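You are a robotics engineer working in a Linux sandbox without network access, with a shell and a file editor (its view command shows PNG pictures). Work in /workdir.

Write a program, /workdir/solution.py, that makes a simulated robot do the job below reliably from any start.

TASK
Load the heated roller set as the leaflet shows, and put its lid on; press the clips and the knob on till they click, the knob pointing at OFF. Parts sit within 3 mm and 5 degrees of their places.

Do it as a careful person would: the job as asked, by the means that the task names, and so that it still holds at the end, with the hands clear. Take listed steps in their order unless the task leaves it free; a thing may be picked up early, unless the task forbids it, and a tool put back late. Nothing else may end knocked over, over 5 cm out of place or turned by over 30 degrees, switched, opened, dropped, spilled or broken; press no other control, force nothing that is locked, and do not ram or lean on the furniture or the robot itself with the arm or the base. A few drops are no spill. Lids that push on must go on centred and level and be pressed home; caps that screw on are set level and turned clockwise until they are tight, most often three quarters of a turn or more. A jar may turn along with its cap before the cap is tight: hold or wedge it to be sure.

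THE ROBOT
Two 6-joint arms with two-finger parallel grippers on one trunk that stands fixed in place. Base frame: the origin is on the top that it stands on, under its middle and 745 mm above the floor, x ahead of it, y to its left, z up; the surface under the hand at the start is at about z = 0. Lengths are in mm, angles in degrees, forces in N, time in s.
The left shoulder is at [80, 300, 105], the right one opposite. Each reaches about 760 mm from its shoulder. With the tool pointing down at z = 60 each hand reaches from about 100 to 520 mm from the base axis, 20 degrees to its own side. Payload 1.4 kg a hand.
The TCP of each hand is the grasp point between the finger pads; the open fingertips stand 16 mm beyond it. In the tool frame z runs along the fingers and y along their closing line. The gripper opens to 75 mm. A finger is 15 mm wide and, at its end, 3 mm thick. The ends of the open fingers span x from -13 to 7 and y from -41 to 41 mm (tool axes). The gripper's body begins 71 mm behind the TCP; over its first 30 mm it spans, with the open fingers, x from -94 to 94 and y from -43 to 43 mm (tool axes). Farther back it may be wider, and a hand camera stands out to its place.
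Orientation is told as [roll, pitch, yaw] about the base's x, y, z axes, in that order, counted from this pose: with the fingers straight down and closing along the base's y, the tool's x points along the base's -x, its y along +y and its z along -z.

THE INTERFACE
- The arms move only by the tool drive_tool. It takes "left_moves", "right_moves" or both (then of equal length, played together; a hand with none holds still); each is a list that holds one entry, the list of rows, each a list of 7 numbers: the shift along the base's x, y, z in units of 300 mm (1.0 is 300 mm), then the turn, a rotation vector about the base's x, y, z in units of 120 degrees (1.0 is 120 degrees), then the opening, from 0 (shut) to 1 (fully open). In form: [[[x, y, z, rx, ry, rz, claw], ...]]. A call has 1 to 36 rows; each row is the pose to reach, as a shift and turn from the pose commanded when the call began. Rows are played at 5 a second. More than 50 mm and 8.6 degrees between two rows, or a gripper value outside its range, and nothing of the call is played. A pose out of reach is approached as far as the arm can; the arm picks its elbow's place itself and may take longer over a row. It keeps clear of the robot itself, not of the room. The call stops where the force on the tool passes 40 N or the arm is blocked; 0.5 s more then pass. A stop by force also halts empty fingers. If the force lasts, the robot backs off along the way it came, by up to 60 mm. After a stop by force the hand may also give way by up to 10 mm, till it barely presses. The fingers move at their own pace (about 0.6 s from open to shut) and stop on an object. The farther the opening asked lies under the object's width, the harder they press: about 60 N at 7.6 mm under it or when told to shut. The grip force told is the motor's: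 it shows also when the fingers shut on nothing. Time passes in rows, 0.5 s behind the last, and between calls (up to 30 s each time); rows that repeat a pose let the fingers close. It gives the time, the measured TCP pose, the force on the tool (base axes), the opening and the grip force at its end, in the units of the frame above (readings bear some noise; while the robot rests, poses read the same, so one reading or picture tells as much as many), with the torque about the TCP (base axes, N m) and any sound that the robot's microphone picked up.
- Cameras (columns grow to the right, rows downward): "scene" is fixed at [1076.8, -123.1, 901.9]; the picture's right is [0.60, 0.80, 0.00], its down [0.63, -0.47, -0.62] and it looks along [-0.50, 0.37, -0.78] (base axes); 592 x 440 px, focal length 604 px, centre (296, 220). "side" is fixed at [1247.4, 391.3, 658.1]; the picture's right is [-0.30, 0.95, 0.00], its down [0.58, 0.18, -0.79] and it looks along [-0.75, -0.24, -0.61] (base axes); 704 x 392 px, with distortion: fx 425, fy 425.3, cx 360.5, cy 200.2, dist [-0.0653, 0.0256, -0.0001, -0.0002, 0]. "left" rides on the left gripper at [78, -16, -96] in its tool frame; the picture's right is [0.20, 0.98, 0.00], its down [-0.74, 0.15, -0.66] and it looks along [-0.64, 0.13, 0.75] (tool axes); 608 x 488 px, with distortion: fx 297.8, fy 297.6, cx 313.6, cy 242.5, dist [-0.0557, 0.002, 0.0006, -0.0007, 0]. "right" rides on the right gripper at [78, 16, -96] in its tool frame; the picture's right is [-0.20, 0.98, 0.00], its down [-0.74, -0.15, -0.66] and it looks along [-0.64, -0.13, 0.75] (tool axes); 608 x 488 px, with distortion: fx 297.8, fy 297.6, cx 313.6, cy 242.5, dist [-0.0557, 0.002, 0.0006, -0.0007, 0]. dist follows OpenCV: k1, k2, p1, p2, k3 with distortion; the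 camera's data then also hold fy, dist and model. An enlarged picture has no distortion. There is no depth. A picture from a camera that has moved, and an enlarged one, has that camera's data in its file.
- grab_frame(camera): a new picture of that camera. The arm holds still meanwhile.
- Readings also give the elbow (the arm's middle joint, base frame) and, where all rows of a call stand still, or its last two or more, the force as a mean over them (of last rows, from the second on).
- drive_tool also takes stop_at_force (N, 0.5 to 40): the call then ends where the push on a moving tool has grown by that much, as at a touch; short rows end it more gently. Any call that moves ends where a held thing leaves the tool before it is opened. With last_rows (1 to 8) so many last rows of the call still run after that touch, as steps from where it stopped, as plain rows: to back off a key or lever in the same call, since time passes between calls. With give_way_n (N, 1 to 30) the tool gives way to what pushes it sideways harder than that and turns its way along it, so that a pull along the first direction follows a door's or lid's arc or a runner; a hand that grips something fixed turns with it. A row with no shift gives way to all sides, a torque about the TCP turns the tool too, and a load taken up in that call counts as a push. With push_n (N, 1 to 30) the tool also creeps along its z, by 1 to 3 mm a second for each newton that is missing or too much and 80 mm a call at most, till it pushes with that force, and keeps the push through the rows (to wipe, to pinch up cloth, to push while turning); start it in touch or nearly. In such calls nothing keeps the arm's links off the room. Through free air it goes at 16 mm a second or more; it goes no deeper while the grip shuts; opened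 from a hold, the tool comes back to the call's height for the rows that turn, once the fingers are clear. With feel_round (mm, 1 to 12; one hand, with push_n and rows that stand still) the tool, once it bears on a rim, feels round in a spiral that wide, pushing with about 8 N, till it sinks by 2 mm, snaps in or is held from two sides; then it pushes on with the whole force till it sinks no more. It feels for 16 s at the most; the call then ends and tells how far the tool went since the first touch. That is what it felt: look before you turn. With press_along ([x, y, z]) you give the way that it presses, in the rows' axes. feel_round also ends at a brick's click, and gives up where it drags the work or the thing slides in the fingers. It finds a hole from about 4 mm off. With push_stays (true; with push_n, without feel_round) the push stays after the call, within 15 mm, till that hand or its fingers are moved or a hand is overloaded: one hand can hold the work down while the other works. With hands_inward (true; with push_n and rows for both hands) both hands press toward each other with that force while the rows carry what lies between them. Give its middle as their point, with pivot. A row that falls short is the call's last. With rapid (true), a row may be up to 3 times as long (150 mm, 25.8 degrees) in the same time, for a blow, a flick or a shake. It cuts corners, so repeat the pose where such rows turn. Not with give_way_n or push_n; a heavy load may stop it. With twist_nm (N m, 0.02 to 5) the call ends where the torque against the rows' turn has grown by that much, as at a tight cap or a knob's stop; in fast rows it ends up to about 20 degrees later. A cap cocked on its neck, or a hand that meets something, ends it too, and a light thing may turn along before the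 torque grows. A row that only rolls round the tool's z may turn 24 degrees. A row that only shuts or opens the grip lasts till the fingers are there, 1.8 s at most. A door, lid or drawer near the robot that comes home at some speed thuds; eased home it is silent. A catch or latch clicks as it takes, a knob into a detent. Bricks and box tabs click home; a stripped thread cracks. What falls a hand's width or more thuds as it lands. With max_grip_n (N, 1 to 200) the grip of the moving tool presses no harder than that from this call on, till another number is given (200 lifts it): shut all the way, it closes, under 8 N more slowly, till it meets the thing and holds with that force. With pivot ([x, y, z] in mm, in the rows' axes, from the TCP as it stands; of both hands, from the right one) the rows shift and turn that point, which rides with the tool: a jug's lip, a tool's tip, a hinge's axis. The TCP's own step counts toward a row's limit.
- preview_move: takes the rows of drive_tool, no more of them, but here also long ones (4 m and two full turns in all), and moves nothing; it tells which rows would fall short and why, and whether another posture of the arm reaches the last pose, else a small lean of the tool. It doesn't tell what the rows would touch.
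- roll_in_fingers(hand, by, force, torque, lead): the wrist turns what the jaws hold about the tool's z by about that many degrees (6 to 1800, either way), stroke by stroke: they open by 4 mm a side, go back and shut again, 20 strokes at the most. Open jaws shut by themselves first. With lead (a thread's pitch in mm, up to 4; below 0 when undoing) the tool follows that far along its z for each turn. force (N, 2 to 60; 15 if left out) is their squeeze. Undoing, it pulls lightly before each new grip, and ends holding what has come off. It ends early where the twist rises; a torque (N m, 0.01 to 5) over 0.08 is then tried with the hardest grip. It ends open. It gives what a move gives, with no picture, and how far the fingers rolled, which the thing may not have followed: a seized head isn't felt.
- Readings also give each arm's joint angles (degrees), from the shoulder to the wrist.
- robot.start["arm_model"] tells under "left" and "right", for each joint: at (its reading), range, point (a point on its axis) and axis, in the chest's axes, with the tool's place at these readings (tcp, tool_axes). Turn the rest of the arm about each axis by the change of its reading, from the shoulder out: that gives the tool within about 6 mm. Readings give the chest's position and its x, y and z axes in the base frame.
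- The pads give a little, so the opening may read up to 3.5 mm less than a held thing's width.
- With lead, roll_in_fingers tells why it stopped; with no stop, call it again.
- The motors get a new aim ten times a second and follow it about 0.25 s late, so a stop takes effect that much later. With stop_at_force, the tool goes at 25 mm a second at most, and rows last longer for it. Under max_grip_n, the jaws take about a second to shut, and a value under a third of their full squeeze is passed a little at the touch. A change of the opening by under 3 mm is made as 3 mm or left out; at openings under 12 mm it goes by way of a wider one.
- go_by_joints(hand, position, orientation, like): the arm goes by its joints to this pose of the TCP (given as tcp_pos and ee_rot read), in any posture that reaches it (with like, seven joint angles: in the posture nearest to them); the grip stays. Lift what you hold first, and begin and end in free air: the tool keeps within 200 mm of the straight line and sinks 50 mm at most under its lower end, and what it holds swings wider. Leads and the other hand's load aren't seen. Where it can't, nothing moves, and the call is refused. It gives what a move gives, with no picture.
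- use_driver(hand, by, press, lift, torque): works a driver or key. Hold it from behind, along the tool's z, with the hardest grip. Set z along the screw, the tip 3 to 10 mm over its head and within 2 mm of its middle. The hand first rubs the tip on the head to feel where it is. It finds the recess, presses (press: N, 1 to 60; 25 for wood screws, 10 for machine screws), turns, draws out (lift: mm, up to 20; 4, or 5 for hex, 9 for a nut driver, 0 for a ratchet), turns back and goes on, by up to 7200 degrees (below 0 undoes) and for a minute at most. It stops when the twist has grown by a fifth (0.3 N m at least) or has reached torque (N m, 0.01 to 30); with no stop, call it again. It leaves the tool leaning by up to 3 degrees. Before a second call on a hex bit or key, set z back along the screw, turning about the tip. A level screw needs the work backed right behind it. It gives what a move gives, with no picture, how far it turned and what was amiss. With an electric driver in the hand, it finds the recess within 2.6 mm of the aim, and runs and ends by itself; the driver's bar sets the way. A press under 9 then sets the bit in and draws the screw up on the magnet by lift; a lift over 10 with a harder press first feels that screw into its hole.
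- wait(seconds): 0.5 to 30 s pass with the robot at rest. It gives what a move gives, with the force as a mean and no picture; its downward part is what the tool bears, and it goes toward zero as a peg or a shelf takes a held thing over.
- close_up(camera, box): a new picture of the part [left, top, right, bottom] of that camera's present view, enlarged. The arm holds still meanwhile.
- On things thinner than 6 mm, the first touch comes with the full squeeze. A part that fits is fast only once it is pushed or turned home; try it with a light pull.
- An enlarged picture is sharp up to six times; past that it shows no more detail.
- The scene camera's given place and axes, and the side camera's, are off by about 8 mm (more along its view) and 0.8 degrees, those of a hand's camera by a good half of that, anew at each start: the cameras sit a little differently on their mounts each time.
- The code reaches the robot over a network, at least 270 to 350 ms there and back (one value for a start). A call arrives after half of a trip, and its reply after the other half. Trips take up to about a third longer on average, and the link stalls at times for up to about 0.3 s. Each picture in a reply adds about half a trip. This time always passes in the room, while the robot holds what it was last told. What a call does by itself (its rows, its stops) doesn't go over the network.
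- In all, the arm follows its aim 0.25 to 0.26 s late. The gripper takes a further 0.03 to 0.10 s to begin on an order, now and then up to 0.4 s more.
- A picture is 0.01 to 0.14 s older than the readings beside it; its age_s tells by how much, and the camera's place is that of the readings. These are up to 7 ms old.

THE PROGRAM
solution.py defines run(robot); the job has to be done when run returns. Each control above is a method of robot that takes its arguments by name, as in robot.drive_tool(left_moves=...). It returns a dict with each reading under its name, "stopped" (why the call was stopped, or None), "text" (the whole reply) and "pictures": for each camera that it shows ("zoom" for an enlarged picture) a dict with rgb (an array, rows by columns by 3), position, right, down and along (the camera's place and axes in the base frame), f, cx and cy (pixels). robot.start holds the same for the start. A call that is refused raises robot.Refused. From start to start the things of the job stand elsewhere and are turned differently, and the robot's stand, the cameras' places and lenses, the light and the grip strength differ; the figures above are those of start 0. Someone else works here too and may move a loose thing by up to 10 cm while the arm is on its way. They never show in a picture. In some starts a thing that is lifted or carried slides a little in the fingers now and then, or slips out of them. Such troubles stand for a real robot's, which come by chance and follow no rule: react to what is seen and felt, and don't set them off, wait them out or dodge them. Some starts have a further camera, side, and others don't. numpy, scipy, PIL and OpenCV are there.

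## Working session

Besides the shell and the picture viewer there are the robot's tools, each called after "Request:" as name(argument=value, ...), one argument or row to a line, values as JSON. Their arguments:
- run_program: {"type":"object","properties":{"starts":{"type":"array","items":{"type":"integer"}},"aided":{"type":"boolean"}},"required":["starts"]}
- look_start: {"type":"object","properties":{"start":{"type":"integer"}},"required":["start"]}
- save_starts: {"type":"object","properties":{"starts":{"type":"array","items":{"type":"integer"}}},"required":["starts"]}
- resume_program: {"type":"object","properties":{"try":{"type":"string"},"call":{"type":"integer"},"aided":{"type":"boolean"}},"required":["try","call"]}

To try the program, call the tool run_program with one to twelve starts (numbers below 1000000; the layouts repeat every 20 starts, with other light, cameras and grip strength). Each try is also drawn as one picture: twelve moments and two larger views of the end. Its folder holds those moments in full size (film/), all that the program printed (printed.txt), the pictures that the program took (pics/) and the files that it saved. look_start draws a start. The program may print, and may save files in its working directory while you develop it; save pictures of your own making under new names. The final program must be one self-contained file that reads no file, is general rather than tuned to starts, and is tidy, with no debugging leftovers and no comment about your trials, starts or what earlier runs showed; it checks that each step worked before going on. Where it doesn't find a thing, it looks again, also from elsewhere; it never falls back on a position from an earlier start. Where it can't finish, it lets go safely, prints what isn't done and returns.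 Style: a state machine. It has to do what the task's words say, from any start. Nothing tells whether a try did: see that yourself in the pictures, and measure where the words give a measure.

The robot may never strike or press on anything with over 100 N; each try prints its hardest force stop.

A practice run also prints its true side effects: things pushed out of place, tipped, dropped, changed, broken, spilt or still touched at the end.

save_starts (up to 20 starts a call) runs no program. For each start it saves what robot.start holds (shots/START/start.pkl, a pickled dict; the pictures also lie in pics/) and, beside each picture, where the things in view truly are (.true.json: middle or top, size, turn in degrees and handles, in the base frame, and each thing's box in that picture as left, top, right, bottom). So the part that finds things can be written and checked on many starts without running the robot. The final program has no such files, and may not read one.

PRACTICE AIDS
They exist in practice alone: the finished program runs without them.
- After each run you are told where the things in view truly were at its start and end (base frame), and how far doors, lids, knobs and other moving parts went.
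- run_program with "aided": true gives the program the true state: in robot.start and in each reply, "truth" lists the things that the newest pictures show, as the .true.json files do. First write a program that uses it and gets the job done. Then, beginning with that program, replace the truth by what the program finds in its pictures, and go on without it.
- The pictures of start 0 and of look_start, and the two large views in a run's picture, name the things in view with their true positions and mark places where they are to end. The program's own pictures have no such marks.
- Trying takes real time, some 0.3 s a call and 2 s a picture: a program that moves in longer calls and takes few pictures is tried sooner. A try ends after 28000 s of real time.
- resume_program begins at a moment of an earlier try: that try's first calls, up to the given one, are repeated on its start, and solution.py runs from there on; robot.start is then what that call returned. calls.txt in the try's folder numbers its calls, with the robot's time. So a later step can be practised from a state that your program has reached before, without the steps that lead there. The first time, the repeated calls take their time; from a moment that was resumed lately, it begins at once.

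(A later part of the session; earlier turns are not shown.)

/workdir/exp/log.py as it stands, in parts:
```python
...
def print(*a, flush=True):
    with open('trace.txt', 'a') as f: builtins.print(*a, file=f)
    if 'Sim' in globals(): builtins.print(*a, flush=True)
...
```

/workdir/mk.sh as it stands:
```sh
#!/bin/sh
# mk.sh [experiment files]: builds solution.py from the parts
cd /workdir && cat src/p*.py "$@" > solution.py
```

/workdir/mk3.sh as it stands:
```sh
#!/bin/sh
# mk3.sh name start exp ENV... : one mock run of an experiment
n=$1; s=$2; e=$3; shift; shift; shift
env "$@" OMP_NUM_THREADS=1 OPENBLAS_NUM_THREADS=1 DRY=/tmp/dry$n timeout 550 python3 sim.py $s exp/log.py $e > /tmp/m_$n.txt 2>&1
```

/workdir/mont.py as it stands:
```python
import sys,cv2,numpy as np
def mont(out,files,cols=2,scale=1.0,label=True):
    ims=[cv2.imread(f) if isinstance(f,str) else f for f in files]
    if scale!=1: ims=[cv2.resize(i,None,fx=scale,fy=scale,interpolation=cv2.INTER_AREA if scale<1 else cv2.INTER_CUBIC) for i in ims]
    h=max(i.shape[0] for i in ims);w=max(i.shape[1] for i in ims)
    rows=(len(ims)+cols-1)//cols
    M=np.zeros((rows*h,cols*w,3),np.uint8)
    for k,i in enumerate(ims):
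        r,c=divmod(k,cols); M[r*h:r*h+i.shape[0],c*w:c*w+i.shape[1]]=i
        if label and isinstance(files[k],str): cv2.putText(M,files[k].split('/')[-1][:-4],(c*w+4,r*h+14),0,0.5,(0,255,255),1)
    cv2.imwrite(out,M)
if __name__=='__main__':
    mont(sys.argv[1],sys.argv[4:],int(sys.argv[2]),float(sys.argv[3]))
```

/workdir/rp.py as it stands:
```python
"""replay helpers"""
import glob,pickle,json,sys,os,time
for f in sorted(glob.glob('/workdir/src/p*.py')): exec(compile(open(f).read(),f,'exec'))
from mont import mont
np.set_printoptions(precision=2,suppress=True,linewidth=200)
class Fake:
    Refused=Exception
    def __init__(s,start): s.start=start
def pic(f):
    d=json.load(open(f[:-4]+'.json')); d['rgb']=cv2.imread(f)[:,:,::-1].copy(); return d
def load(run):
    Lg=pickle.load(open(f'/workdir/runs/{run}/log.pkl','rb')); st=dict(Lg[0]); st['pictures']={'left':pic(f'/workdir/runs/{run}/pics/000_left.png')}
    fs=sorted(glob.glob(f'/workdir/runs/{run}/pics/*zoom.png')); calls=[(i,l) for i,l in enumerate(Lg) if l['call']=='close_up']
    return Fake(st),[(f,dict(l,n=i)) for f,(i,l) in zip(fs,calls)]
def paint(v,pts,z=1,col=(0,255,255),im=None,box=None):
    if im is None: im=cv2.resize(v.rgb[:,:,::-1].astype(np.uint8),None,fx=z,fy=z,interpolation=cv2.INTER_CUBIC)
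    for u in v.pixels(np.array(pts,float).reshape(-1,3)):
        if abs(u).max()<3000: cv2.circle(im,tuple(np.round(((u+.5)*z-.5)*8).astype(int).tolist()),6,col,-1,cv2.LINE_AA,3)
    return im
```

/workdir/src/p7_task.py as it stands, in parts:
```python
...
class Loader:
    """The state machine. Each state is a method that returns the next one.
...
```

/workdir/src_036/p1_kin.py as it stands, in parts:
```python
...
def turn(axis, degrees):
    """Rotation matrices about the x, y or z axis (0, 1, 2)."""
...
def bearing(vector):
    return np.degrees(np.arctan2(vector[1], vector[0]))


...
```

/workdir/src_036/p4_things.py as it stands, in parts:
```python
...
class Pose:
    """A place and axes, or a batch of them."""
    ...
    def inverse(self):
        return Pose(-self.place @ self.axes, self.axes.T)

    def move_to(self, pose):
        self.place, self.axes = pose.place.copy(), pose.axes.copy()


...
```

```bash
cd /workdir && sed -n 6,34p sim.py | cut -c1-220; sed -n 138,165p sim.py | cut -c1-220
```

```text
class Sim:
    Refused=Refused
    def __init__(s,n):
        s.start=pickle.load(open(f'/workdir/shots/{n}/start.pkl','rb')); s.rng=np.random.default_rng(n); s.t=0; s.pics=0; s.calls=0
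        s.arm=Arm(s); s.kin=s.arm.kin; s.q=s.arm.q.copy(); s.aim=s.q.copy(); s.cmd=Pose(*s.kin.pose(s.q)); s.width=75.
        s.H=Heater(); s.C=Calibration(s.kin,s.start,s.H); sd=np.sqrt(np.diag(s.C.cov)); sd[24:30]=0; s.C.x=s.C.x+0.7*sd*s.rng.normal(size=36)
        T=[t for f in glob.glob(f'/workdir/shots/{n}/pics/*.true.json') for t in json.load(open(f))['things']]
        h=[t for t in T if 'heater' in t['name']][0]; s.C.x[33:]=[*h['centre'][:2],wrap(h['yaw']-180)]; s.H.move_to(Pose([*h['centre'][:2],0],turn(2,wrap(h['yaw']-180))))
        s.parts=[]; s.H.place[0]+=float(os.environ.get('DX',0)); s.C.x[33]=s.H.place[0]
        def add(p,x,y,a=0): p.move_to(s.H@Pose([x,y,MAT],turn(2,a))); s.parts.append(p)
        for i in range(3):
            for j in range(4): add(Roller((i+j)%3),-205-66*i,-58+66*j)
        for i in range(4): add(Clip(),-60+60*i,145,(-5,6,-8,5)[i])
        add(Knob(),-125,145,-40)
        if 'Lid' in globals(): add(Lid(),275,40,90)
        if os.environ.get('FALL'):
            k,x,y,a=map(int,os.environ['FALL'].split(',')); s.parts[k].move_to(Pose([x,y,MAT],turn(2,a))@s.parts[k].on_its_side)
        if os.environ.get('HFALL'):
            k,x,y,a=map(int,os.environ['HFALL'].split(',')); s.parts[k].move_to(s.H@Pose([x,y,MAT],turn(2,a))@s.parts[k].on_its_side)
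        if os.environ.get('CFALL'):
            k,x,y,a,st=map(int,os.environ['CFALL'].split(',')); s.parts[12+k].move_to(s.H@Pose([x,y,MAT],turn(2,a))@FallenClip.STANCES[st])
        if os.environ.get('HMOVE'):
            d=np.array([*map(float,os.environ['HMOVE'].split(',')),0]); s.H.place=s.H.place+d; s.C.x[33:35]+=d[:2]
        if os.environ.get('PMOVE'):
            k,x,y=map(int,os.environ['PMOVE'].split(',')); s.parts[k].place=s.parts[k].place+[x,y,0]
        if os.environ.get('CLIP'): s.parts[12].place=s.H.world([-72,118,MAT])
        s.hand=Hand(); s.held=None; s.fixed=False; s.push=0; s.sound=''; s.worst=99
    def true(s):
        s.load=s.kin.weight(s.q)-Arm.STIFFNESS*(s.aim-s.q); s.hand.move_to(s.C.tool(s.q,s.load))
if __name__=='__main__':
    os.makedirs(DRY,exist_ok=True); sim=Sim(int(sys.argv[1]))
    for f in sys.argv[2:]: exec(compile(open(f).read(),f,'exec'))
    _look2=Pilot.look
    def look2(self):
        v=_look2(self); a=[t for t in self.things if isinstance(t,Lid)]
        if a and os.environ.get('SKIP'): print('      lid error before look (heater frame)',self.heater.local(a[0].place)-sim.H.local(sim.parts[-1].place))
        return v
    Pilot.look=look2
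    if os.environ.get('SKIP'):
        n=int(os.environ['SKIP']); _init=Loader.calibrate
        def init(self):
            _init(self); done=self.jobs[:n]; del self.jobs[:n]
            for j in done:
                p=j.make(); p.move_to(self.heater@j.seat); p.attach(self.heater); self.things.append(p)
                t=[t for t in sim.parts if t.name==j.name and t.place[2]<20][0]; t.move_to(sim.H@j.seat)
            return self.search
        Loader.calibrate=init
    os.chdir(DRY); t0=time.process_time(); run(sim); print('sim time %.0f pics %d calls %d cpu %.0f'%(sim.t,sim.pics,sim.calls,time.process_time()-t0))
```

```bash
cd /workdir && cat > exp/e34.py <<'E'


_release = Loader.release; JOLT = []
def release(self):
    state = _release(self)
    if state == self.verify and isinstance(self.part, Clip) and not JOLT:
        JOLT.append(1); old = sim.H + 0; on = [(p, old.inverse() @ p) for p in sim.parts if p.place[2] > 25]
        sim.H.move_to(old @ Pose([7, -10, 0], turn(2, 5))); sim.C.x[33:] = [*sim.H.place[:2], bearing(sim.H.axes[:, 0])]
        for p, rel in on: p.move_to(sim.H @ rel)
        print('JOLT', len(on))
    return state
release.__name__ = 'release'; Loader.release = release
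E
(./mk3.sh j0 0 exp/e34.py SKIP=12 &  ./mk3.sh j3 3 exp/e34.py SKIP=12; wait); for n in j0 j3; do grep -A16 JOLT /tmp/m_$n.txt | cut -c1-150; tail -2 /tmp/m_$n.txt | cut -c1-200; done
```

```text
JOLT 13
[52 91s] verify
  look #53 due  at [432.3  46.8 115.8] lean 13 heading 2
      lid error before look (heater frame) [ 3.2 13.6  0.3]
    fit clip [435.8  46.8  51.2] 0.00 0.77 moved [0. 0. 0.]
seated clip False [0. 0. 0.] [0. 0. 0.]
  look #55 due  at [488.1 131.9 173.6] lean 26 heading -22
      lid error before look (heater frame) [ 3.2 13.6  0.3]
verify: the heater is not where it was
[55 95s] find_heater
[57 98s] recover
[59 101s] verify
  look #60 due seen at [457.2 155.4 245.1] lean 28 heading -20
      lid error before look (heater frame) [-0.   0.5  0.3]
    fit clip [449.4  27.6  51.6] 1.00 0.72 moved [0.1 0.2 0.4]
seated clip True [0.1 0.2 0.4] [-0.2  0.1 -0.5]
[60 101s] choose
t 493.5000000000004 troubles ['the heater is not where it was', 'left 0']
sim time 494 pics 80 calls 265 cpu 47
JOLT 13
[52 91s] verify
  look #53 due  at [430.2  50.3 115.2] lean 13 heading 2
      lid error before look (heater frame) [ 2.6 13.4  0.4]
    fit clip [433.1  50.8  51.2] 0.00 0.80 moved [0. 0. 0.]
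seated clip False [0. 0. 0.] [0. 0. 0.]
  look #55 due  at [484.5 136.6 174. ] lean 26 heading -22
      lid error before look (heater frame) [ 2.6 13.4  0.4]
verify: the heater is not where it was
[55 94s] find_heater
[57 97s] recover
[59 101s] verify
  look #60 due seen at [454.8 156.2 245.6] lean 27 heading -20
      lid error before look (heater frame) [-0.7  0.6  0.4]
    fit clip [446.6  31.5  51.7] 1.00 0.78 moved [0.  0.2 0.5]
seated clip True [0.  0.2 0.5] [-0.3  0.2 -0.5]
[60 101s] choose
t 522.3500000000005 troubles ['the heater is not where it was', 'left 0']
sim time 522 pics 87 calls 283 cpu 47
```

```bash
cd /workdir && ./mk.sh && cp solution.py final_039.py && rm -rf src_039 && cp -r src src_039 && md5sum solution.py && tail -3 solution.py
```

```text
0ea0650df54fef581a5f11eb1d75f959  solution.py
def run(robot):
    loader = Loader(robot)
    loader.run(loader.find_heater)
```

Request:
run_program(
  starts=[128,129,130,131,132,133,134,135,136,137,138,139],
)

```text
start 128: the program ran to its end; ended at 1105 s after 552 calls; force stops 0; side effects: none; picture: runs/039_start128/film.png
truly, at the start (base frame, mm): roller heater middle [547.0, 131.0, 53.0], turned 179.0 degrees; large roller middle [344.0, 274.0, 40.0], turned 179.0 degrees; large roller middle [277.0, 209.0, 40.0], turned 179.0 degrees; large roller middle [210.0, 144.0, 40.0], turned 179.0 degrees; roller lid middle [823.0, 166.0, 57.0], turned -91.0 degrees; large roller middle [341.0, 76.0, 40.0], turned 179.0 degrees; medium roller middle [278.0, 275.0, 40.0], turned 179.0 degrees; medium roller middle [211.0, 210.0, 40.0], turned 179.0 degrees; medium roller middle [342.0, 142.0, 40.0], turned 179.0 degrees; medium roller middle [275.0, 77.0, 40.0],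 turned 179.0 degrees; small roller middle [212.0, 276.0, 40.0], turned 179.0 degrees; small roller middle [343.0, 208.0, 40.0], turned 179.0 degrees; small roller middle [276.0, 143.0, 40.0], turned 179.0 degrees; small roller middle [209.0, 78.0, 40.0], turned 179.0 degrees; roller clip middle [669.0, 274.0, 27.0], turned -176.0 degrees; roller clip middle [609.0, 275.0, 27.0], turned 171.0 degrees
truly, at the end (base frame, mm): roller heater middle [547.0, 131.0, 53.0], turned 179.0 degrees; large roller middle [663.0, 77.0, 82.0], turned 170.0 degrees; large roller middle [506.0, 79.0, 82.0], turned 147.0 degrees; large roller middle [610.0, 78.0, 82.0], turned -125.0 degrees; roller lid middle [586.0, 130.0, 99.0], turned 179.0 degrees; large roller middle [558.0, 78.0, 82.0], turned 146.0 degrees; medium roller middle [663.0, 129.0, 82.0], turned -124.0 degrees; medium roller middle [507.0, 131.0, 82.0], turned -122.0 degrees; medium roller middle [611.0, 130.0, 82.0], turned -118.0 degrees; medium roller middle [559.0, 130.0, 82.0], turned -173.0 degrees; small roller middle [509.0, 183.0, 82.0], turned 112.0 degrees; small roller middle [663.0, 181.0, 82.0], turned 173.0 degrees; small roller middle [612.0, 182.0, 82.0], turned -169.0 degrees; small roller middle [560.0, 182.0, 82.0], turned -140.0 degrees; roller clip middle [430.0, 162.0, 69.0], turned 179.0 degrees; roller clip middle [429.0, 129.0, 69.0], turned -180.0 degrees
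approach: things are not where they were
align: the hand does not come to its place
align: the hand does not come to its place

start 129: the program ran to its end; ended at 1141 s after 541 calls; force stops 0; side effects: none; picture: runs/039_start129/film.png
truly, at the start (base frame, mm): roller heater middle [544.0, 128.0, 53.0], turned 179.0 degrees; large roller middle [341.0, 272.0, 40.0], turned 179.0 degrees; large roller middle [274.0, 207.0, 40.0], turned 179.0 degrees; large roller middle [207.0, 142.0, 40.0], turned 179.0 degrees; roller lid middle [819.0, 163.0, 57.0], turned -91.0 degrees; large roller middle [337.0, 74.0, 40.0], turned 179.0 degrees; medium roller middle [275.0, 273.0, 40.0], turned 179.0 degrees; medium roller middle [208.0, 208.0, 40.0], turned 179.0 degrees; medium roller middle [339.0, 140.0, 40.0], turned 179.0 degrees; medium roller middle [272.0, 75.0, 40.0], turned 179.0 degrees; small roller middle [209.0, 274.0, 40.0], turned 179.0 degrees; small roller middle [340.0, 206.0, 40.0], turned 179.0 degrees; small roller middle [273.0, 141.0, 40.0], turned 179.0 degrees; small roller middle [206.0, 76.0, 40.0], turned 179.0 degrees; roller clip middle [666.0, 271.0, 27.0], turned -176.0 degrees; roller clip middle [606.0, 272.0, 27.0], turned 171.0 degrees
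truly, at the end (base frame, mm): roller heater middle [543.0, 128.0, 53.0], turned 179.0 degrees; large roller middle [658.0, 74.0, 82.0], turned -161.0 degrees; large roller middle [606.0, 75.0, 82.0], turned 148.0 degrees; large roller middle [502.0, 77.0, 82.0], turned 101.0 degrees; roller lid middle [581.0, 128.0, 99.0], turned -1.0 degrees; large roller middle [554.0, 76.0, 82.0], turned 142.0 degrees; medium roller middle [608.0, 128.0, 82.0], turned 145.0 degrees; medium roller middle [503.0, 129.0, 82.0], turned -120.0 degrees; medium roller middle [556.0, 128.0, 82.0], turned -128.0 degrees; medium roller middle [659.0, 126.0, 82.0], turned 148.0 degrees; small roller middle [505.0, 181.0, 82.0], turned -105.0 degrees; small roller middle [557.0, 180.0, 82.0], turned -175.0 degrees; small roller middle [608.0, 179.0, 82.0], turned -155.0 degrees; small roller middle [661.0, 178.0, 82.0], turned -145.0 degrees; roller clip middle [426.0, 160.0, 69.0], turned 179.0 degrees; roller clip middle [425.0, 126.0, 69.0], turned -180.0 degrees

start 130: the program ran to its end; ended at 1068 s after 515 calls; force stops 0; side effects: none; picture: runs/039_start130/film.png
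truly, at the start (base frame, mm): roller heater middle [554.0, 125.0, 53.0], turned -179.0 degrees; large roller middle [347.0, 262.0, 40.0], turned -179.0 degrees; large roller middle [282.0, 195.0, 40.0], turned -179.0 degrees; large roller middle [216.0, 128.0, 40.0], turned -179.0 degrees; roller lid middle [828.0, 169.0, 57.0], turned -89.0 degrees; large roller middle [349.0, 64.0, 40.0], turned -179.0 degrees; medium roller middle [281.0, 261.0, 40.0], turned -179.0 degrees; medium roller middle [216.0, 194.0, 40.0], turned -179.0 degrees; medium roller middle [348.0, 130.0, 40.0], turned -179.0 degrees; medium roller middle [283.0, 63.0, 40.0], turned -179.0 degrees; small roller middle [215.0, 260.0, 40.0], turned -179.0 degrees; small roller middle [347.0, 196.0, 40.0], turned -179.0 degrees; small roller middle [282.0, 129.0, 40.0], turned -179.0 degrees; small roller middle [217.0, 62.0, 40.0], turned -179.0 degrees; roller clip middle [671.0, 271.0, 27.0], turned -174.0 degrees; roller clip middle [611.0, 271.0, 27.0], turned 173.0 degrees
truly, at the end (base frame, mm): roller heater middle [554.0, 125.0, 53.0], turned -179.0 degrees; large roller middle [671.0, 75.0, 82.0], turned -126.0 degrees; large roller middle [618.0, 74.0, 82.0], turned -176.0 degrees; large roller middle [514.0, 73.0, 82.0], turned -127.0 degrees; roller lid middle [592.0, 125.0, 99.0], turned 1.0 degrees; large roller middle [566.0, 73.0, 82.0], turned 146.0 degrees; medium roller middle [670.0, 127.0, 82.0], turned -106.0 degrees; medium roller middle [514.0, 125.0, 82.0], turned -125.0 degrees; medium roller middle [566.0, 125.0, 82.0], turned -121.0 degrees; medium roller middle [618.0, 126.0, 82.0], turned 150.0 degrees; small roller middle [513.0, 177.0, 82.0], turned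 -133.0 degrees; small roller middle [565.0, 177.0, 82.0], turned -169.0 degrees; small roller middle [669.0, 179.0, 82.0], turned -163.0 degrees; small roller middle [617.0, 178.0, 82.0], turned -134.0 degrees; roller clip middle [435.0, 153.0, 69.0], turned -179.0 degrees; roller clip middle [436.0, 119.0, 69.0], turned -180.0 degrees

start 131: the program ran to its end; ended at 1184 s after 575 calls; force stops 0; side effects: none; picture: runs/039_start131/film.png
truly, at the start (base frame, mm): roller heater middle [552.0, 132.0, 53.0], turned 178.0 degrees; large roller middle [351.0, 277.0, 40.0], turned 178.0 degrees; large roller middle [283.0, 213.0, 40.0], turned 178.0 degrees; large roller middle [215.0, 149.0, 40.0], turned 178.0 degrees; roller lid middle [828.0, 164.0, 57.0], turned -92.0 degrees; large roller middle [345.0, 79.0, 40.0], turned 178.0 degrees; medium roller middle [285.0, 279.0, 40.0], turned 178.0 degrees; medium roller middle [217.0, 215.0, 40.0], turned 178.0 degrees; medium roller middle [347.0, 145.0, 40.0], turned 178.0 degrees; medium roller middle [279.0, 81.0, 40.0], turned 178.0 degrees; small roller middle [219.0, 280.0, 40.0], turned 178.0 degrees; small roller middle [349.0, 211.0, 40.0], turned 178.0 degrees; small roller middle [281.0, 147.0, 40.0], turned 178.0 degrees; small roller middle [213.0, 83.0, 40.0], turned 178.0 degrees; roller clip middle [676.0, 273.0, 27.0], turned -177.0 degrees; roller clip middle [616.0, 275.0, 27.0], turned 170.0 degrees
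truly, at the end (base frame, mm): roller heater middle [530.0, 125.0, 53.0], turned -177.0 degrees; large roller middle [649.0, 79.0, 82.0], turned -137.0 degrees; large roller middle [597.0, 77.0, 82.0], turned 150.0 degrees; large roller middle [545.0, 74.0, 82.0], turned -126.0 degrees; roller lid middle [569.0, 126.0, 99.0], turned -177.0 degrees; large roller middle [493.0, 71.0, 82.0], turned -116.0 degrees; medium roller middle [542.0, 126.0, 82.0], turned 176.0 degrees; medium roller middle [646.0, 131.0, 82.0], turned 137.0 degrees; medium roller middle [491.0, 123.0, 82.0], turned -177.0 degrees; medium roller middle [595.0, 129.0, 82.0], turned -104.0 degrees; small roller middle [488.0, 176.0, 82.0], turned 142.0 degrees; small roller middle [539.0, 177.0, 82.0], turned -172.0 degrees; small roller middle [644.0, 183.0, 82.0], turned -176.0 degrees; small roller middle [592.0, 180.0, 82.0], turned -139.0 degrees; roller clip middle [411.0, 149.0, 69.0], turned -176.0 degrees; roller clip middle [413.0, 115.0, 69.0], turned -177.0 degrees
calibrate: the heater is not where it was

start 132: the program ran to its end; ended at 1180 s after 570 calls; force stops 0; side effects: none; picture: runs/039_start132/film.png
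truly, at the start (base frame, mm): roller heater middle [548.0, 119.0, 53.0], turned -179.0 degrees; large roller middle [341.0, 256.0, 40.0], turned -179.0 degrees; large roller middle [276.0, 190.0, 40.0], turned -179.0 degrees; large roller middle [211.0, 123.0, 40.0], turned -179.0 degrees; roller lid middle [823.0, 162.0, 57.0], turned -89.0 degrees; large roller middle [344.0, 58.0, 40.0], turned -179.0 degrees; medium roller middle [275.0, 256.0, 40.0], turned -179.0 degrees; medium roller middle [210.0, 189.0, 40.0], turned -179.0 degrees; medium roller middle [343.0, 124.0, 40.0], turned -179.0 degrees; medium roller middle [278.0, 58.0, 40.0], turned -179.0 degrees; small roller middle [209.0, 255.0, 40.0], turned -179.0 degrees; small roller middle [342.0, 190.0, 40.0], turned -179.0 degrees; small roller middle [277.0, 124.0, 40.0], turned -179.0 degrees; small roller middle [212.0, 57.0, 40.0], turned -179.0 degrees; roller clip middle [666.0, 265.0, 27.0], turned -174.0 degrees; roller clip middle [606.0, 265.0, 27.0], turned 173.0 degrees
truly, at the end (base frame, mm): roller heater middle [548.0, 119.0, 53.0], turned -179.0 degrees; large roller middle [665.0, 68.0, 82.0], turned 165.0 degrees; large roller middle [561.0, 67.0, 82.0], turned 136.0 degrees; large roller middle [508.0, 66.0, 82.0], turned -128.0 degrees; roller lid middle [587.0, 118.0, 99.0], turned 1.0 degrees; large roller middle [613.0, 67.0, 82.0], turned 136.0 degrees; medium roller middle [665.0, 120.0, 82.0], turned -116.0 degrees; medium roller middle [508.0, 118.0, 82.0], turned -113.0 degrees; medium roller middle [613.0, 119.0, 82.0], turned -123.0 degrees; medium roller middle [560.0, 119.0, 82.0], turned 137.0 degrees; small roller middle [507.0, 170.0, 82.0], turned 113.0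 degrees; small roller middle [560.0, 171.0, 82.0], turned -174.0 degrees; small roller middle [612.0, 171.0, 82.0], turned -145.0 degrees; small roller middle [664.0, 172.0, 82.0], turned -151.0 degrees; roller clip middle [430.0, 147.0, 69.0], turned -178.0 degrees; roller clip middle [430.0, 113.0, 69.0], turned -179.0 degrees
press: a finger landed on the clip
grasp: the arm was stopped: stopped in row 9 (left hand): the held thing left the tool; the commanded pose is now the measured one

start 133: the program ran to its end; ended at 1135 s after 546 calls; force stops 0; side effects: none; picture: runs/039_start133/film.png
truly, at the start (base frame, mm): roller heater middle [550.0, 142.0, 53.0], turned 180.0 degrees; large roller middle [345.0, 282.0, 40.0], turned -180.0 degrees; large roller middle [279.0, 216.0, 40.0], turned 180.0 degrees; large roller middle [213.0, 150.0, 40.0], turned 180.0 degrees; roller lid middle [825.0, 182.0, 57.0], turned -90.0 degrees; large roller middle [345.0, 84.0, 40.0], turned 180.0 degrees; medium roller middle [279.0, 282.0, 40.0], turned -180.0 degrees; medium roller middle [213.0, 216.0, 40.0], turned 180.0 degrees; medium roller middle [345.0, 150.0, 40.0], turned 180.0 degrees; medium roller middle [279.0, 84.0, 40.0], turned 180.0 degrees; small roller middle [213.0, 282.0, 40.0], turned -180.0 degrees; small roller middle [345.0, 216.0, 40.0], turned 180.0 degrees; small roller middle [279.0, 150.0, 40.0], turned 180.0 degrees; small roller middle [213.0, 84.0, 40.0], turned 180.0 degrees; roller clip middle [670.0, 287.0, 27.0], turned -175.0 degrees; roller clip middle [610.0, 287.0, 27.0], turned 172.0 degrees
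truly, at the end (base frame, mm): roller heater middle [550.0, 142.0, 53.0], turned -180.0 degrees; large roller middle [666.0, 91.0, 82.0], turned 175.0 degrees; large roller middle [614.0, 91.0, 82.0], turned 151.0 degrees; large roller middle [510.0, 91.0, 82.0], turned -123.0 degrees; roller lid middle [589.0, 143.0, 99.0], turned 0.0 degrees; large roller middle [562.0, 90.0, 82.0], turned 124.0 degrees; medium roller middle [666.0, 143.0, 82.0], turned -131.0 degrees; medium roller middle [511.0, 142.0, 82.0], turned -114.0 degrees; medium roller middle [563.0, 143.0, 82.0], turned -123.0 degrees; medium roller middle [614.0, 142.0, 82.0], turned 147.0 degrees; small roller middle [510.0, 194.0, 82.0], turned 109.0 degrees; small roller middle [562.0, 194.0, 82.0], turned -163.0 degrees; small roller middle [666.0, 195.0, 82.0], turned -151.0 degrees; small roller middle [614.0, 194.0, 82.0], turned -127.0 degrees; roller clip middle [432.0, 172.0, 69.0], turned 179.0 degrees; roller clip middle [432.0, 138.0, 69.0], turned -180.0 degrees

start 134: the program ran to its end; ended at 1211 s after 583 calls; force stops 0; side effects: none; picture: runs/039_start134/film.png
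truly, at the start (base frame, mm): roller heater middle [550.0, 142.0, 53.0], turned 180.0 degrees; large roller middle [345.0, 282.0, 40.0], turned -180.0 degrees; large roller middle [279.0, 216.0, 40.0], turned 180.0 degrees; large roller middle [213.0, 150.0, 40.0], turned 180.0 degrees; roller lid middle [825.0, 182.0, 57.0], turned -90.0 degrees; large roller middle [345.0, 84.0, 40.0], turned 180.0 degrees; medium roller middle [279.0, 282.0, 40.0], turned -180.0 degrees; medium roller middle [213.0, 216.0, 40.0], turned 180.0 degrees; medium roller middle [345.0, 150.0, 40.0], turned 180.0 degrees; medium roller middle [279.0, 84.0, 40.0], turned 180.0 degrees; small roller middle [213.0, 282.0, 40.0], turned -180.0 degrees; small roller middle [345.0, 216.0, 40.0], turned 180.0 degrees; small roller middle [279.0, 150.0, 40.0], turned 180.0 degrees; small roller middle [213.0, 84.0, 40.0], turned 180.0 degrees; roller clip middle [670.0, 287.0, 27.0], turned -175.0 degrees; roller clip middle [610.0, 287.0, 27.0], turned 172.0 degrees
truly, at the end (base frame, mm): roller heater middle [550.0, 142.0, 53.0], turned -180.0 degrees; large roller middle [666.0, 90.0, 82.0], turned -154.0 degrees; large roller middle [510.0, 90.0, 82.0], turned 145.0 degrees; large roller middle [614.0, 90.0, 82.0], turned -127.0 degrees; roller lid middle [587.0, 143.0, 99.0], turned 0.0 degrees; large roller middle [562.0, 90.0, 82.0], turned 146.0 degrees; medium roller middle [511.0, 142.0, 82.0], turned 146.0 degrees; medium roller middle [667.0, 142.0, 82.0], turned 124.0 degrees; medium roller middle [562.0, 142.0, 82.0], turned -169.0 degrees; medium roller middle [614.0, 142.0, 82.0], turned -107.0 degrees; small roller middle [510.0, 194.0, 82.0], turned 136.0 degrees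; small roller middle [666.0, 193.0, 82.0], turned 167.0 degrees; small roller middle [614.0, 194.0, 82.0], turned -162.0 degrees; small roller middle [563.0, 194.0, 82.0], turned -126.0 degrees; roller clip middle [432.0, 172.0, 69.0], turned 180.0 degrees; roller clip middle [432.0, 138.0, 69.0], turned -180.0 degrees

start 135: the program ran to its end; ended at 1017 s after 505 calls; force stops 0; side effects: none; picture: runs/039_start135/film.png
truly, at the start (base frame, mm): roller heater middle [550.0, 142.0, 53.0], turned 180.0 degrees; large roller middle [345.0, 282.0, 40.0], turned -180.0 degrees; large roller middle [279.0, 216.0, 40.0], turned 180.0 degrees; large roller middle [213.0, 150.0, 40.0], turned 180.0 degrees; roller lid middle [825.0, 182.0, 57.0], turned -90.0 degrees; large roller middle [345.0, 84.0, 40.0], turned 180.0 degrees; medium roller middle [279.0, 282.0, 40.0], turned -180.0 degrees; medium roller middle [213.0, 216.0, 40.0], turned 180.0 degrees; medium roller middle [345.0, 150.0, 40.0], turned 180.0 degrees; medium roller middle [279.0, 84.0, 40.0], turned 180.0 degrees; small roller middle [213.0, 282.0, 40.0], turned -180.0 degrees; small roller middle [345.0, 216.0, 40.0], turned 180.0 degrees; small roller middle [279.0, 150.0, 40.0], turned 180.0 degrees; small roller middle [213.0, 84.0, 40.0], turned 180.0 degrees; roller clip middle [670.0, 287.0, 27.0], turned -175.0 degrees; roller clip middle [610.0, 287.0, 27.0], turned 172.0 degrees
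truly, at the end (base frame, mm): roller heater middle [550.0, 142.0, 53.0], turned 180.0 degrees; large roller middle [666.0, 89.0, 82.0], turned -116.0 degrees; large roller middle [562.0, 89.0, 82.0], turned 155.0 degrees; large roller middle [510.0, 90.0, 82.0], turned -133.0 degrees; roller lid middle [587.0, 141.0, 99.0], turned 180.0 degrees; large roller middle [614.0, 90.0, 82.0], turned 143.0 degrees; medium roller middle [666.0, 141.0, 82.0], turned -124.0 degrees; medium roller middle [510.0, 142.0, 82.0], turned -102.0 degrees; medium roller middle [614.0, 142.0, 82.0], turned -121.0 degrees; medium roller middle [562.0, 142.0, 82.0], turned 179.0 degrees; small roller middle [510.0, 194.0, 82.0], turned 95.0 degrees; small roller middle [614.0, 194.0, 82.0], turned -176.0 degrees; small roller middle [666.0, 194.0, 82.0], turned -168.0 degrees; small roller middle [562.0, 194.0, 82.0], turned -124.0 degrees; roller clip middle [432.0, 172.0, 69.0], turned -179.0 degrees; roller clip middle [432.0, 138.0, 69.0], turned 180.0 degrees

start 136: the program ran to its end; ended at 1135 s after 548 calls; force stops 0; side effects: none; picture: runs/039_start136/film.png
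truly, at the start (base frame, mm): roller heater middle [550.0, 142.0, 53.0], turned 180.0 degrees; large roller middle [345.0, 282.0, 40.0], turned -180.0 degrees; large roller middle [279.0, 216.0, 40.0], turned 180.0 degrees; large roller middle [213.0, 150.0, 40.0], turned 180.0 degrees; roller lid middle [825.0, 182.0, 57.0], turned -90.0 degrees; large roller middle [345.0, 84.0, 40.0], turned 180.0 degrees; medium roller middle [279.0, 282.0, 40.0], turned -180.0 degrees; medium roller middle [213.0, 216.0, 40.0], turned 180.0 degrees; medium roller middle [345.0, 150.0, 40.0], turned 180.0 degrees; medium roller middle [279.0, 84.0, 40.0], turned 180.0 degrees; small roller middle [213.0, 282.0, 40.0], turned -180.0 degrees; small roller middle [345.0, 216.0, 40.0], turned 180.0 degrees; small roller middle [279.0, 150.0, 40.0], turned 180.0 degrees; small roller middle [213.0, 84.0, 40.0], turned 180.0 degrees; roller clip middle [670.0, 287.0, 27.0], turned -175.0 degrees; roller clip middle [610.0, 287.0, 27.0], turned 172.0 degrees
truly, at the end (base frame, mm): roller heater middle [550.0, 142.0, 53.0], turned -180.0 degrees; large roller middle [666.0, 90.0, 82.0], turned -168.0 degrees; large roller middle [562.0, 91.0, 82.0], turned 145.0 degrees; large roller middle [510.0, 90.0, 82.0], turned -119.0 degrees; roller lid middle [588.0, 142.0, 99.0], turned -1.0 degrees; large roller middle [615.0, 90.0, 82.0], turned 145.0 degrees; medium roller middle [562.0, 142.0, 82.0], turned 151.0 degrees; medium roller middle [666.0, 142.0, 82.0], turned 133.0 degrees; medium roller middle [510.0, 143.0, 82.0], turned 169.0 degrees; medium roller middle [614.0, 142.0, 82.0], turned -110.0 degrees; small roller middle [510.0, 194.0, 82.0], turned 127.0 degrees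; small roller middle [666.0, 194.0, 82.0], turned 168.0 degrees; small roller middle [562.0, 194.0, 82.0], turned -168.0 degrees; small roller middle [613.0, 194.0, 82.0], turned -135.0 degrees; roller clip middle [432.0, 172.0, 69.0], turned -180.0 degrees; roller clip middle [432.0, 138.0, 69.0], turned -180.0 degrees

start 137: the program ran to its end; ended at 1341 s after 621 calls; force stops 0; side effects: none; picture: runs/039_start137/film.png
truly, at the start (base frame, mm): roller heater middle [550.0, 142.0, 53.0], turned 180.0 degrees; large roller middle [345.0, 282.0, 40.0], turned -180.0 degrees; large roller middle [279.0, 216.0, 40.0], turned 180.0 degrees; large roller middle [213.0, 150.0, 40.0], turned 180.0 degrees; roller lid middle [825.0, 182.0, 57.0], turned -90.0 degrees; large roller middle [345.0, 84.0, 40.0], turned 180.0 degrees; medium roller middle [279.0, 282.0, 40.0], turned -180.0 degrees; medium roller middle [213.0, 216.0, 40.0], turned 180.0 degrees; medium roller middle [345.0, 150.0, 40.0], turned 180.0 degrees; medium roller middle [279.0, 84.0, 40.0], turned 180.0 degrees; small roller middle [213.0, 282.0, 40.0], turned -180.0 degrees; small roller middle [345.0, 216.0, 40.0], turned 180.0 degrees; small roller middle [279.0, 150.0, 40.0], turned 180.0 degrees; small roller middle [213.0, 84.0, 40.0], turned 180.0 degrees; roller clip middle [670.0, 287.0, 27.0], turned -175.0 degrees; roller clip middle [610.0, 287.0, 27.0], turned 172.0 degrees
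truly, at the end (base frame, mm): roller heater middle [542.0, 118.0, 53.0], turned -178.0 degrees; large roller middle [504.0, 65.0, 82.0], turned -152.0 degrees; large roller middle [608.0, 68.0, 82.0], turned 158.0 degrees; large roller middle [556.0, 67.0, 82.0], turned 110.0 degrees; roller lid middle [581.0, 118.0, 99.0], turned -178.0 degrees; large roller middle [660.0, 70.0, 82.0], turned 78.0 degrees; medium roller middle [658.0, 121.0, 82.0], turned -119.0 degrees; medium roller middle [502.0, 116.0, 82.0], turned -117.0 degrees; medium roller middle [555.0, 119.0, 82.0], turned -127.0 degrees; medium roller middle [606.0, 120.0, 82.0], turned 150.0 degrees; small roller middle [501.0, 168.0, 82.0], turned -117.0 degrees; small roller middle [553.0, 170.0, 82.0], turned 169.0 degrees; small roller middle [657.0, 174.0, 82.0], turned -167.0 degrees; small roller middle [605.0, 171.0, 82.0], turned -129.0 degrees; roller clip middle [424.0, 110.0, 69.0], turned -177.0 degrees; roller clip middle [425.0, 76.0, 69.0], turned -177.0 degrees
hook: the arm was stopped: stopped in row 8 (left hand): the held thing left the tool; the commanded pose is now the measured one
approach: things are not where they were
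tell_ends: things are not where they were

start 138: the program ran to its end; ended at 1118 s after 526 calls; force stops 0; side effects: none; picture: runs/039_start138/film.png
truly, at the start (base frame, mm): roller heater middle [550.0, 142.0, 53.0], turned 180.0 degrees; large roller middle [345.0, 282.0, 40.0], turned -180.0 degrees; large roller middle [279.0, 216.0, 40.0], turned 180.0 degrees; large roller middle [213.0, 150.0, 40.0], turned 180.0 degrees; roller lid middle [825.0, 182.0, 57.0], turned -90.0 degrees; large roller middle [345.0, 84.0, 40.0], turned 180.0 degrees; medium roller middle [279.0, 282.0, 40.0], turned -180.0 degrees; medium roller middle [213.0, 216.0, 40.0], turned 180.0 degrees; medium roller middle [345.0, 150.0, 40.0], turned 180.0 degrees; medium roller middle [279.0, 84.0, 40.0], turned 180.0 degrees; small roller middle [213.0, 282.0, 40.0], turned -180.0 degrees; small roller middle [345.0, 216.0, 40.0], turned 180.0 degrees; small roller middle [279.0, 150.0, 40.0], turned 180.0 degrees; small roller middle [213.0, 84.0, 40.0], turned 180.0 degrees; roller clip middle [670.0, 287.0, 27.0], turned -175.0 degrees; roller clip middle [610.0, 287.0, 27.0], turned 172.0 degrees
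truly, at the end (base frame, mm): roller heater middle [550.0, 142.0, 53.0], turned -180.0 degrees; large roller middle [666.0, 90.0, 82.0], turned 170.0 degrees; large roller middle [615.0, 90.0, 82.0], turned 143.0 degrees; large roller middle [510.0, 90.0, 82.0], turned 97.0 degrees; roller lid middle [589.0, 141.0, 99.0], turned -180.0 degrees; large roller middle [562.0, 90.0, 82.0], turned 147.0 degrees; medium roller middle [666.0, 142.0, 82.0], turned -59.0 degrees; medium roller middle [510.0, 142.0, 82.0], turned -122.0 degrees; medium roller middle [613.0, 142.0, 82.0], turned -126.0 degrees; medium roller middle [562.0, 142.0, 82.0], turned 136.0 degrees; small roller middle [510.0, 193.0, 82.0], turned -118.0 degrees; small roller middle [562.0, 193.0, 82.0], turned -170.0 degrees; small roller middle [665.0, 194.0, 82.0], turned -162.0 degrees; small roller middle [614.0, 194.0, 82.0], turned -132.0 degrees; roller clip middle [432.0, 172.0, 69.0], turned 179.0 degrees; roller clip middle [432.0, 138.0, 69.0], turned -180.0 degrees

start 139: the program ran to its end; ended at 1120 s after 554 calls; force stops 0; side effects: none; picture: runs/039_start139/film.png
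truly, at the start (base frame, mm): roller heater middle [550.0, 142.0, 53.0], turned 180.0 degrees; large roller middle [345.0, 282.0, 40.0], turned -180.0 degrees; large roller middle [279.0, 216.0, 40.0], turned 180.0 degrees; large roller middle [213.0, 150.0, 40.0], turned 180.0 degrees; roller lid middle [825.0, 182.0, 57.0], turned -90.0 degrees; large roller middle [345.0, 84.0, 40.0], turned 180.0 degrees; medium roller middle [279.0, 282.0, 40.0], turned -180.0 degrees; medium roller middle [213.0, 216.0, 40.0], turned 180.0 degrees; medium roller middle [345.0, 150.0, 40.0], turned 180.0 degrees; medium roller middle [279.0, 84.0, 40.0], turned 180.0 degrees; small roller middle [213.0, 282.0, 40.0], turned -180.0 degrees; small roller middle [345.0, 216.0, 40.0], turned 180.0 degrees; small roller middle [279.0, 150.0, 40.0], turned 180.0 degrees; small roller middle [213.0, 84.0, 40.0], turned 180.0 degrees; roller clip middle [670.0, 287.0, 27.0], turned -175.0 degrees; roller clip middle [610.0, 287.0, 27.0], turned 172.0 degrees
truly, at the end (base frame, mm): roller heater middle [550.0, 142.0, 53.0], turned -180.0 degrees; large roller middle [665.0, 90.0, 82.0], turned -171.0 degrees; large roller middle [562.0, 89.0, 82.0], turned 147.0 degrees; large roller middle [510.0, 90.0, 82.0], turned -120.0 degrees; roller lid middle [588.0, 142.0, 99.0], turned 0.0 degrees; large roller middle [614.0, 90.0, 82.0], turned 154.0 degrees; medium roller middle [613.0, 142.0, 82.0], turned 149.0 degrees; medium roller middle [510.0, 142.0, 82.0], turned -111.0 degrees; medium roller middle [562.0, 142.0, 82.0], turned -123.0 degrees; medium roller middle [666.0, 142.0, 82.0], turned 162.0 degrees; small roller middle [510.0, 194.0, 82.0], turned 103.0 degrees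; small roller middle [666.0, 194.0, 82.0], turned 170.0 degrees; small roller middle [562.0, 194.0, 82.0], turned -154.0 degrees; small roller middle [614.0, 194.0, 82.0], turned -132.0 degrees; roller clip middle [432.0, 172.0, 69.0], turned -180.0 degrees; roller clip middle [432.0, 138.0, 69.0], turned -179.0 degrees
carry: the medium roller is not between the fingers as it should be
align: the hand does not come to its place
```

```bash
cd /workdir && md5sum solution.py final_039.py && cat ends.py | head -40 && python3 ends.py 039 2>&1 | tail -15; python3 knobang.py 039 2>&1 | tail -15
```

```text
0ea0650df54fef581a5f11eb1d75f959  solution.py
0ea0650df54fef581a5f11eb1d75f959  final_039.py
import sys,glob,json,re,cv2,numpy as np
from mont import mont
ks,ls=[],[]
for d in sorted(glob.glob('runs/%s_*'%sys.argv[1]),key=lambda d:int(d.split('start')[1])):
    js=sorted(glob.glob(d+'/pics/*_zoom.json'),key=lambda f:int(re.findall(r'(\d+)_zoom',f)[0]))
    fs=[json.load(open(j)) for j in js]; key=[k for k in fs[0] if k.startswith('f')][0]; f=np.array([x[key] for x in fs])
    k=np.flatnonzero(f>1.3*f.min())[-1]
    for out,i in ((ks,k),(ls,-1)):
        im=cv2.imread(js[i][:-4]+'png'); im=cv2.resize(im,(400,320),interpolation=cv2.INTER_AREA)
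        cv2.putText(im,d.split('_')[1],(4,16),0,0.6,(0,255,255),2); out.append(im)
mont('/tmp/knobs.png',ks,4,0.8); mont('/tmp/lids.png',ls,4,1.0)
start128 line-to-mark -5.6  line-to-normal of its base 0.2
start129 line-to-mark 0.7  line-to-normal of its base 2.0
start130 line-to-mark 0.5  line-to-normal of its base 5.4
start131 line-to-mark 1.6  line-to-normal of its base 5.9
start132 line-to-mark 3.2  line-to-normal of its base 4.3
start133 line-to-mark 1.2  line-to-normal of its base 1.3
start134 line-to-mark 3.8  line-to-normal of its base 5.7
start135 line-to-mark -0.8  line-to-normal of its base 1.8
start136 line-to-mark 3.8  line-to-normal of its base 4.3
start137 line-to-mark 1.6  line-to-normal of its base 1.5
start138 line-to-mark 0.4  line-to-normal of its base 2.0
start139 line-to-mark 0.5  line-to-normal of its base 2.2
```

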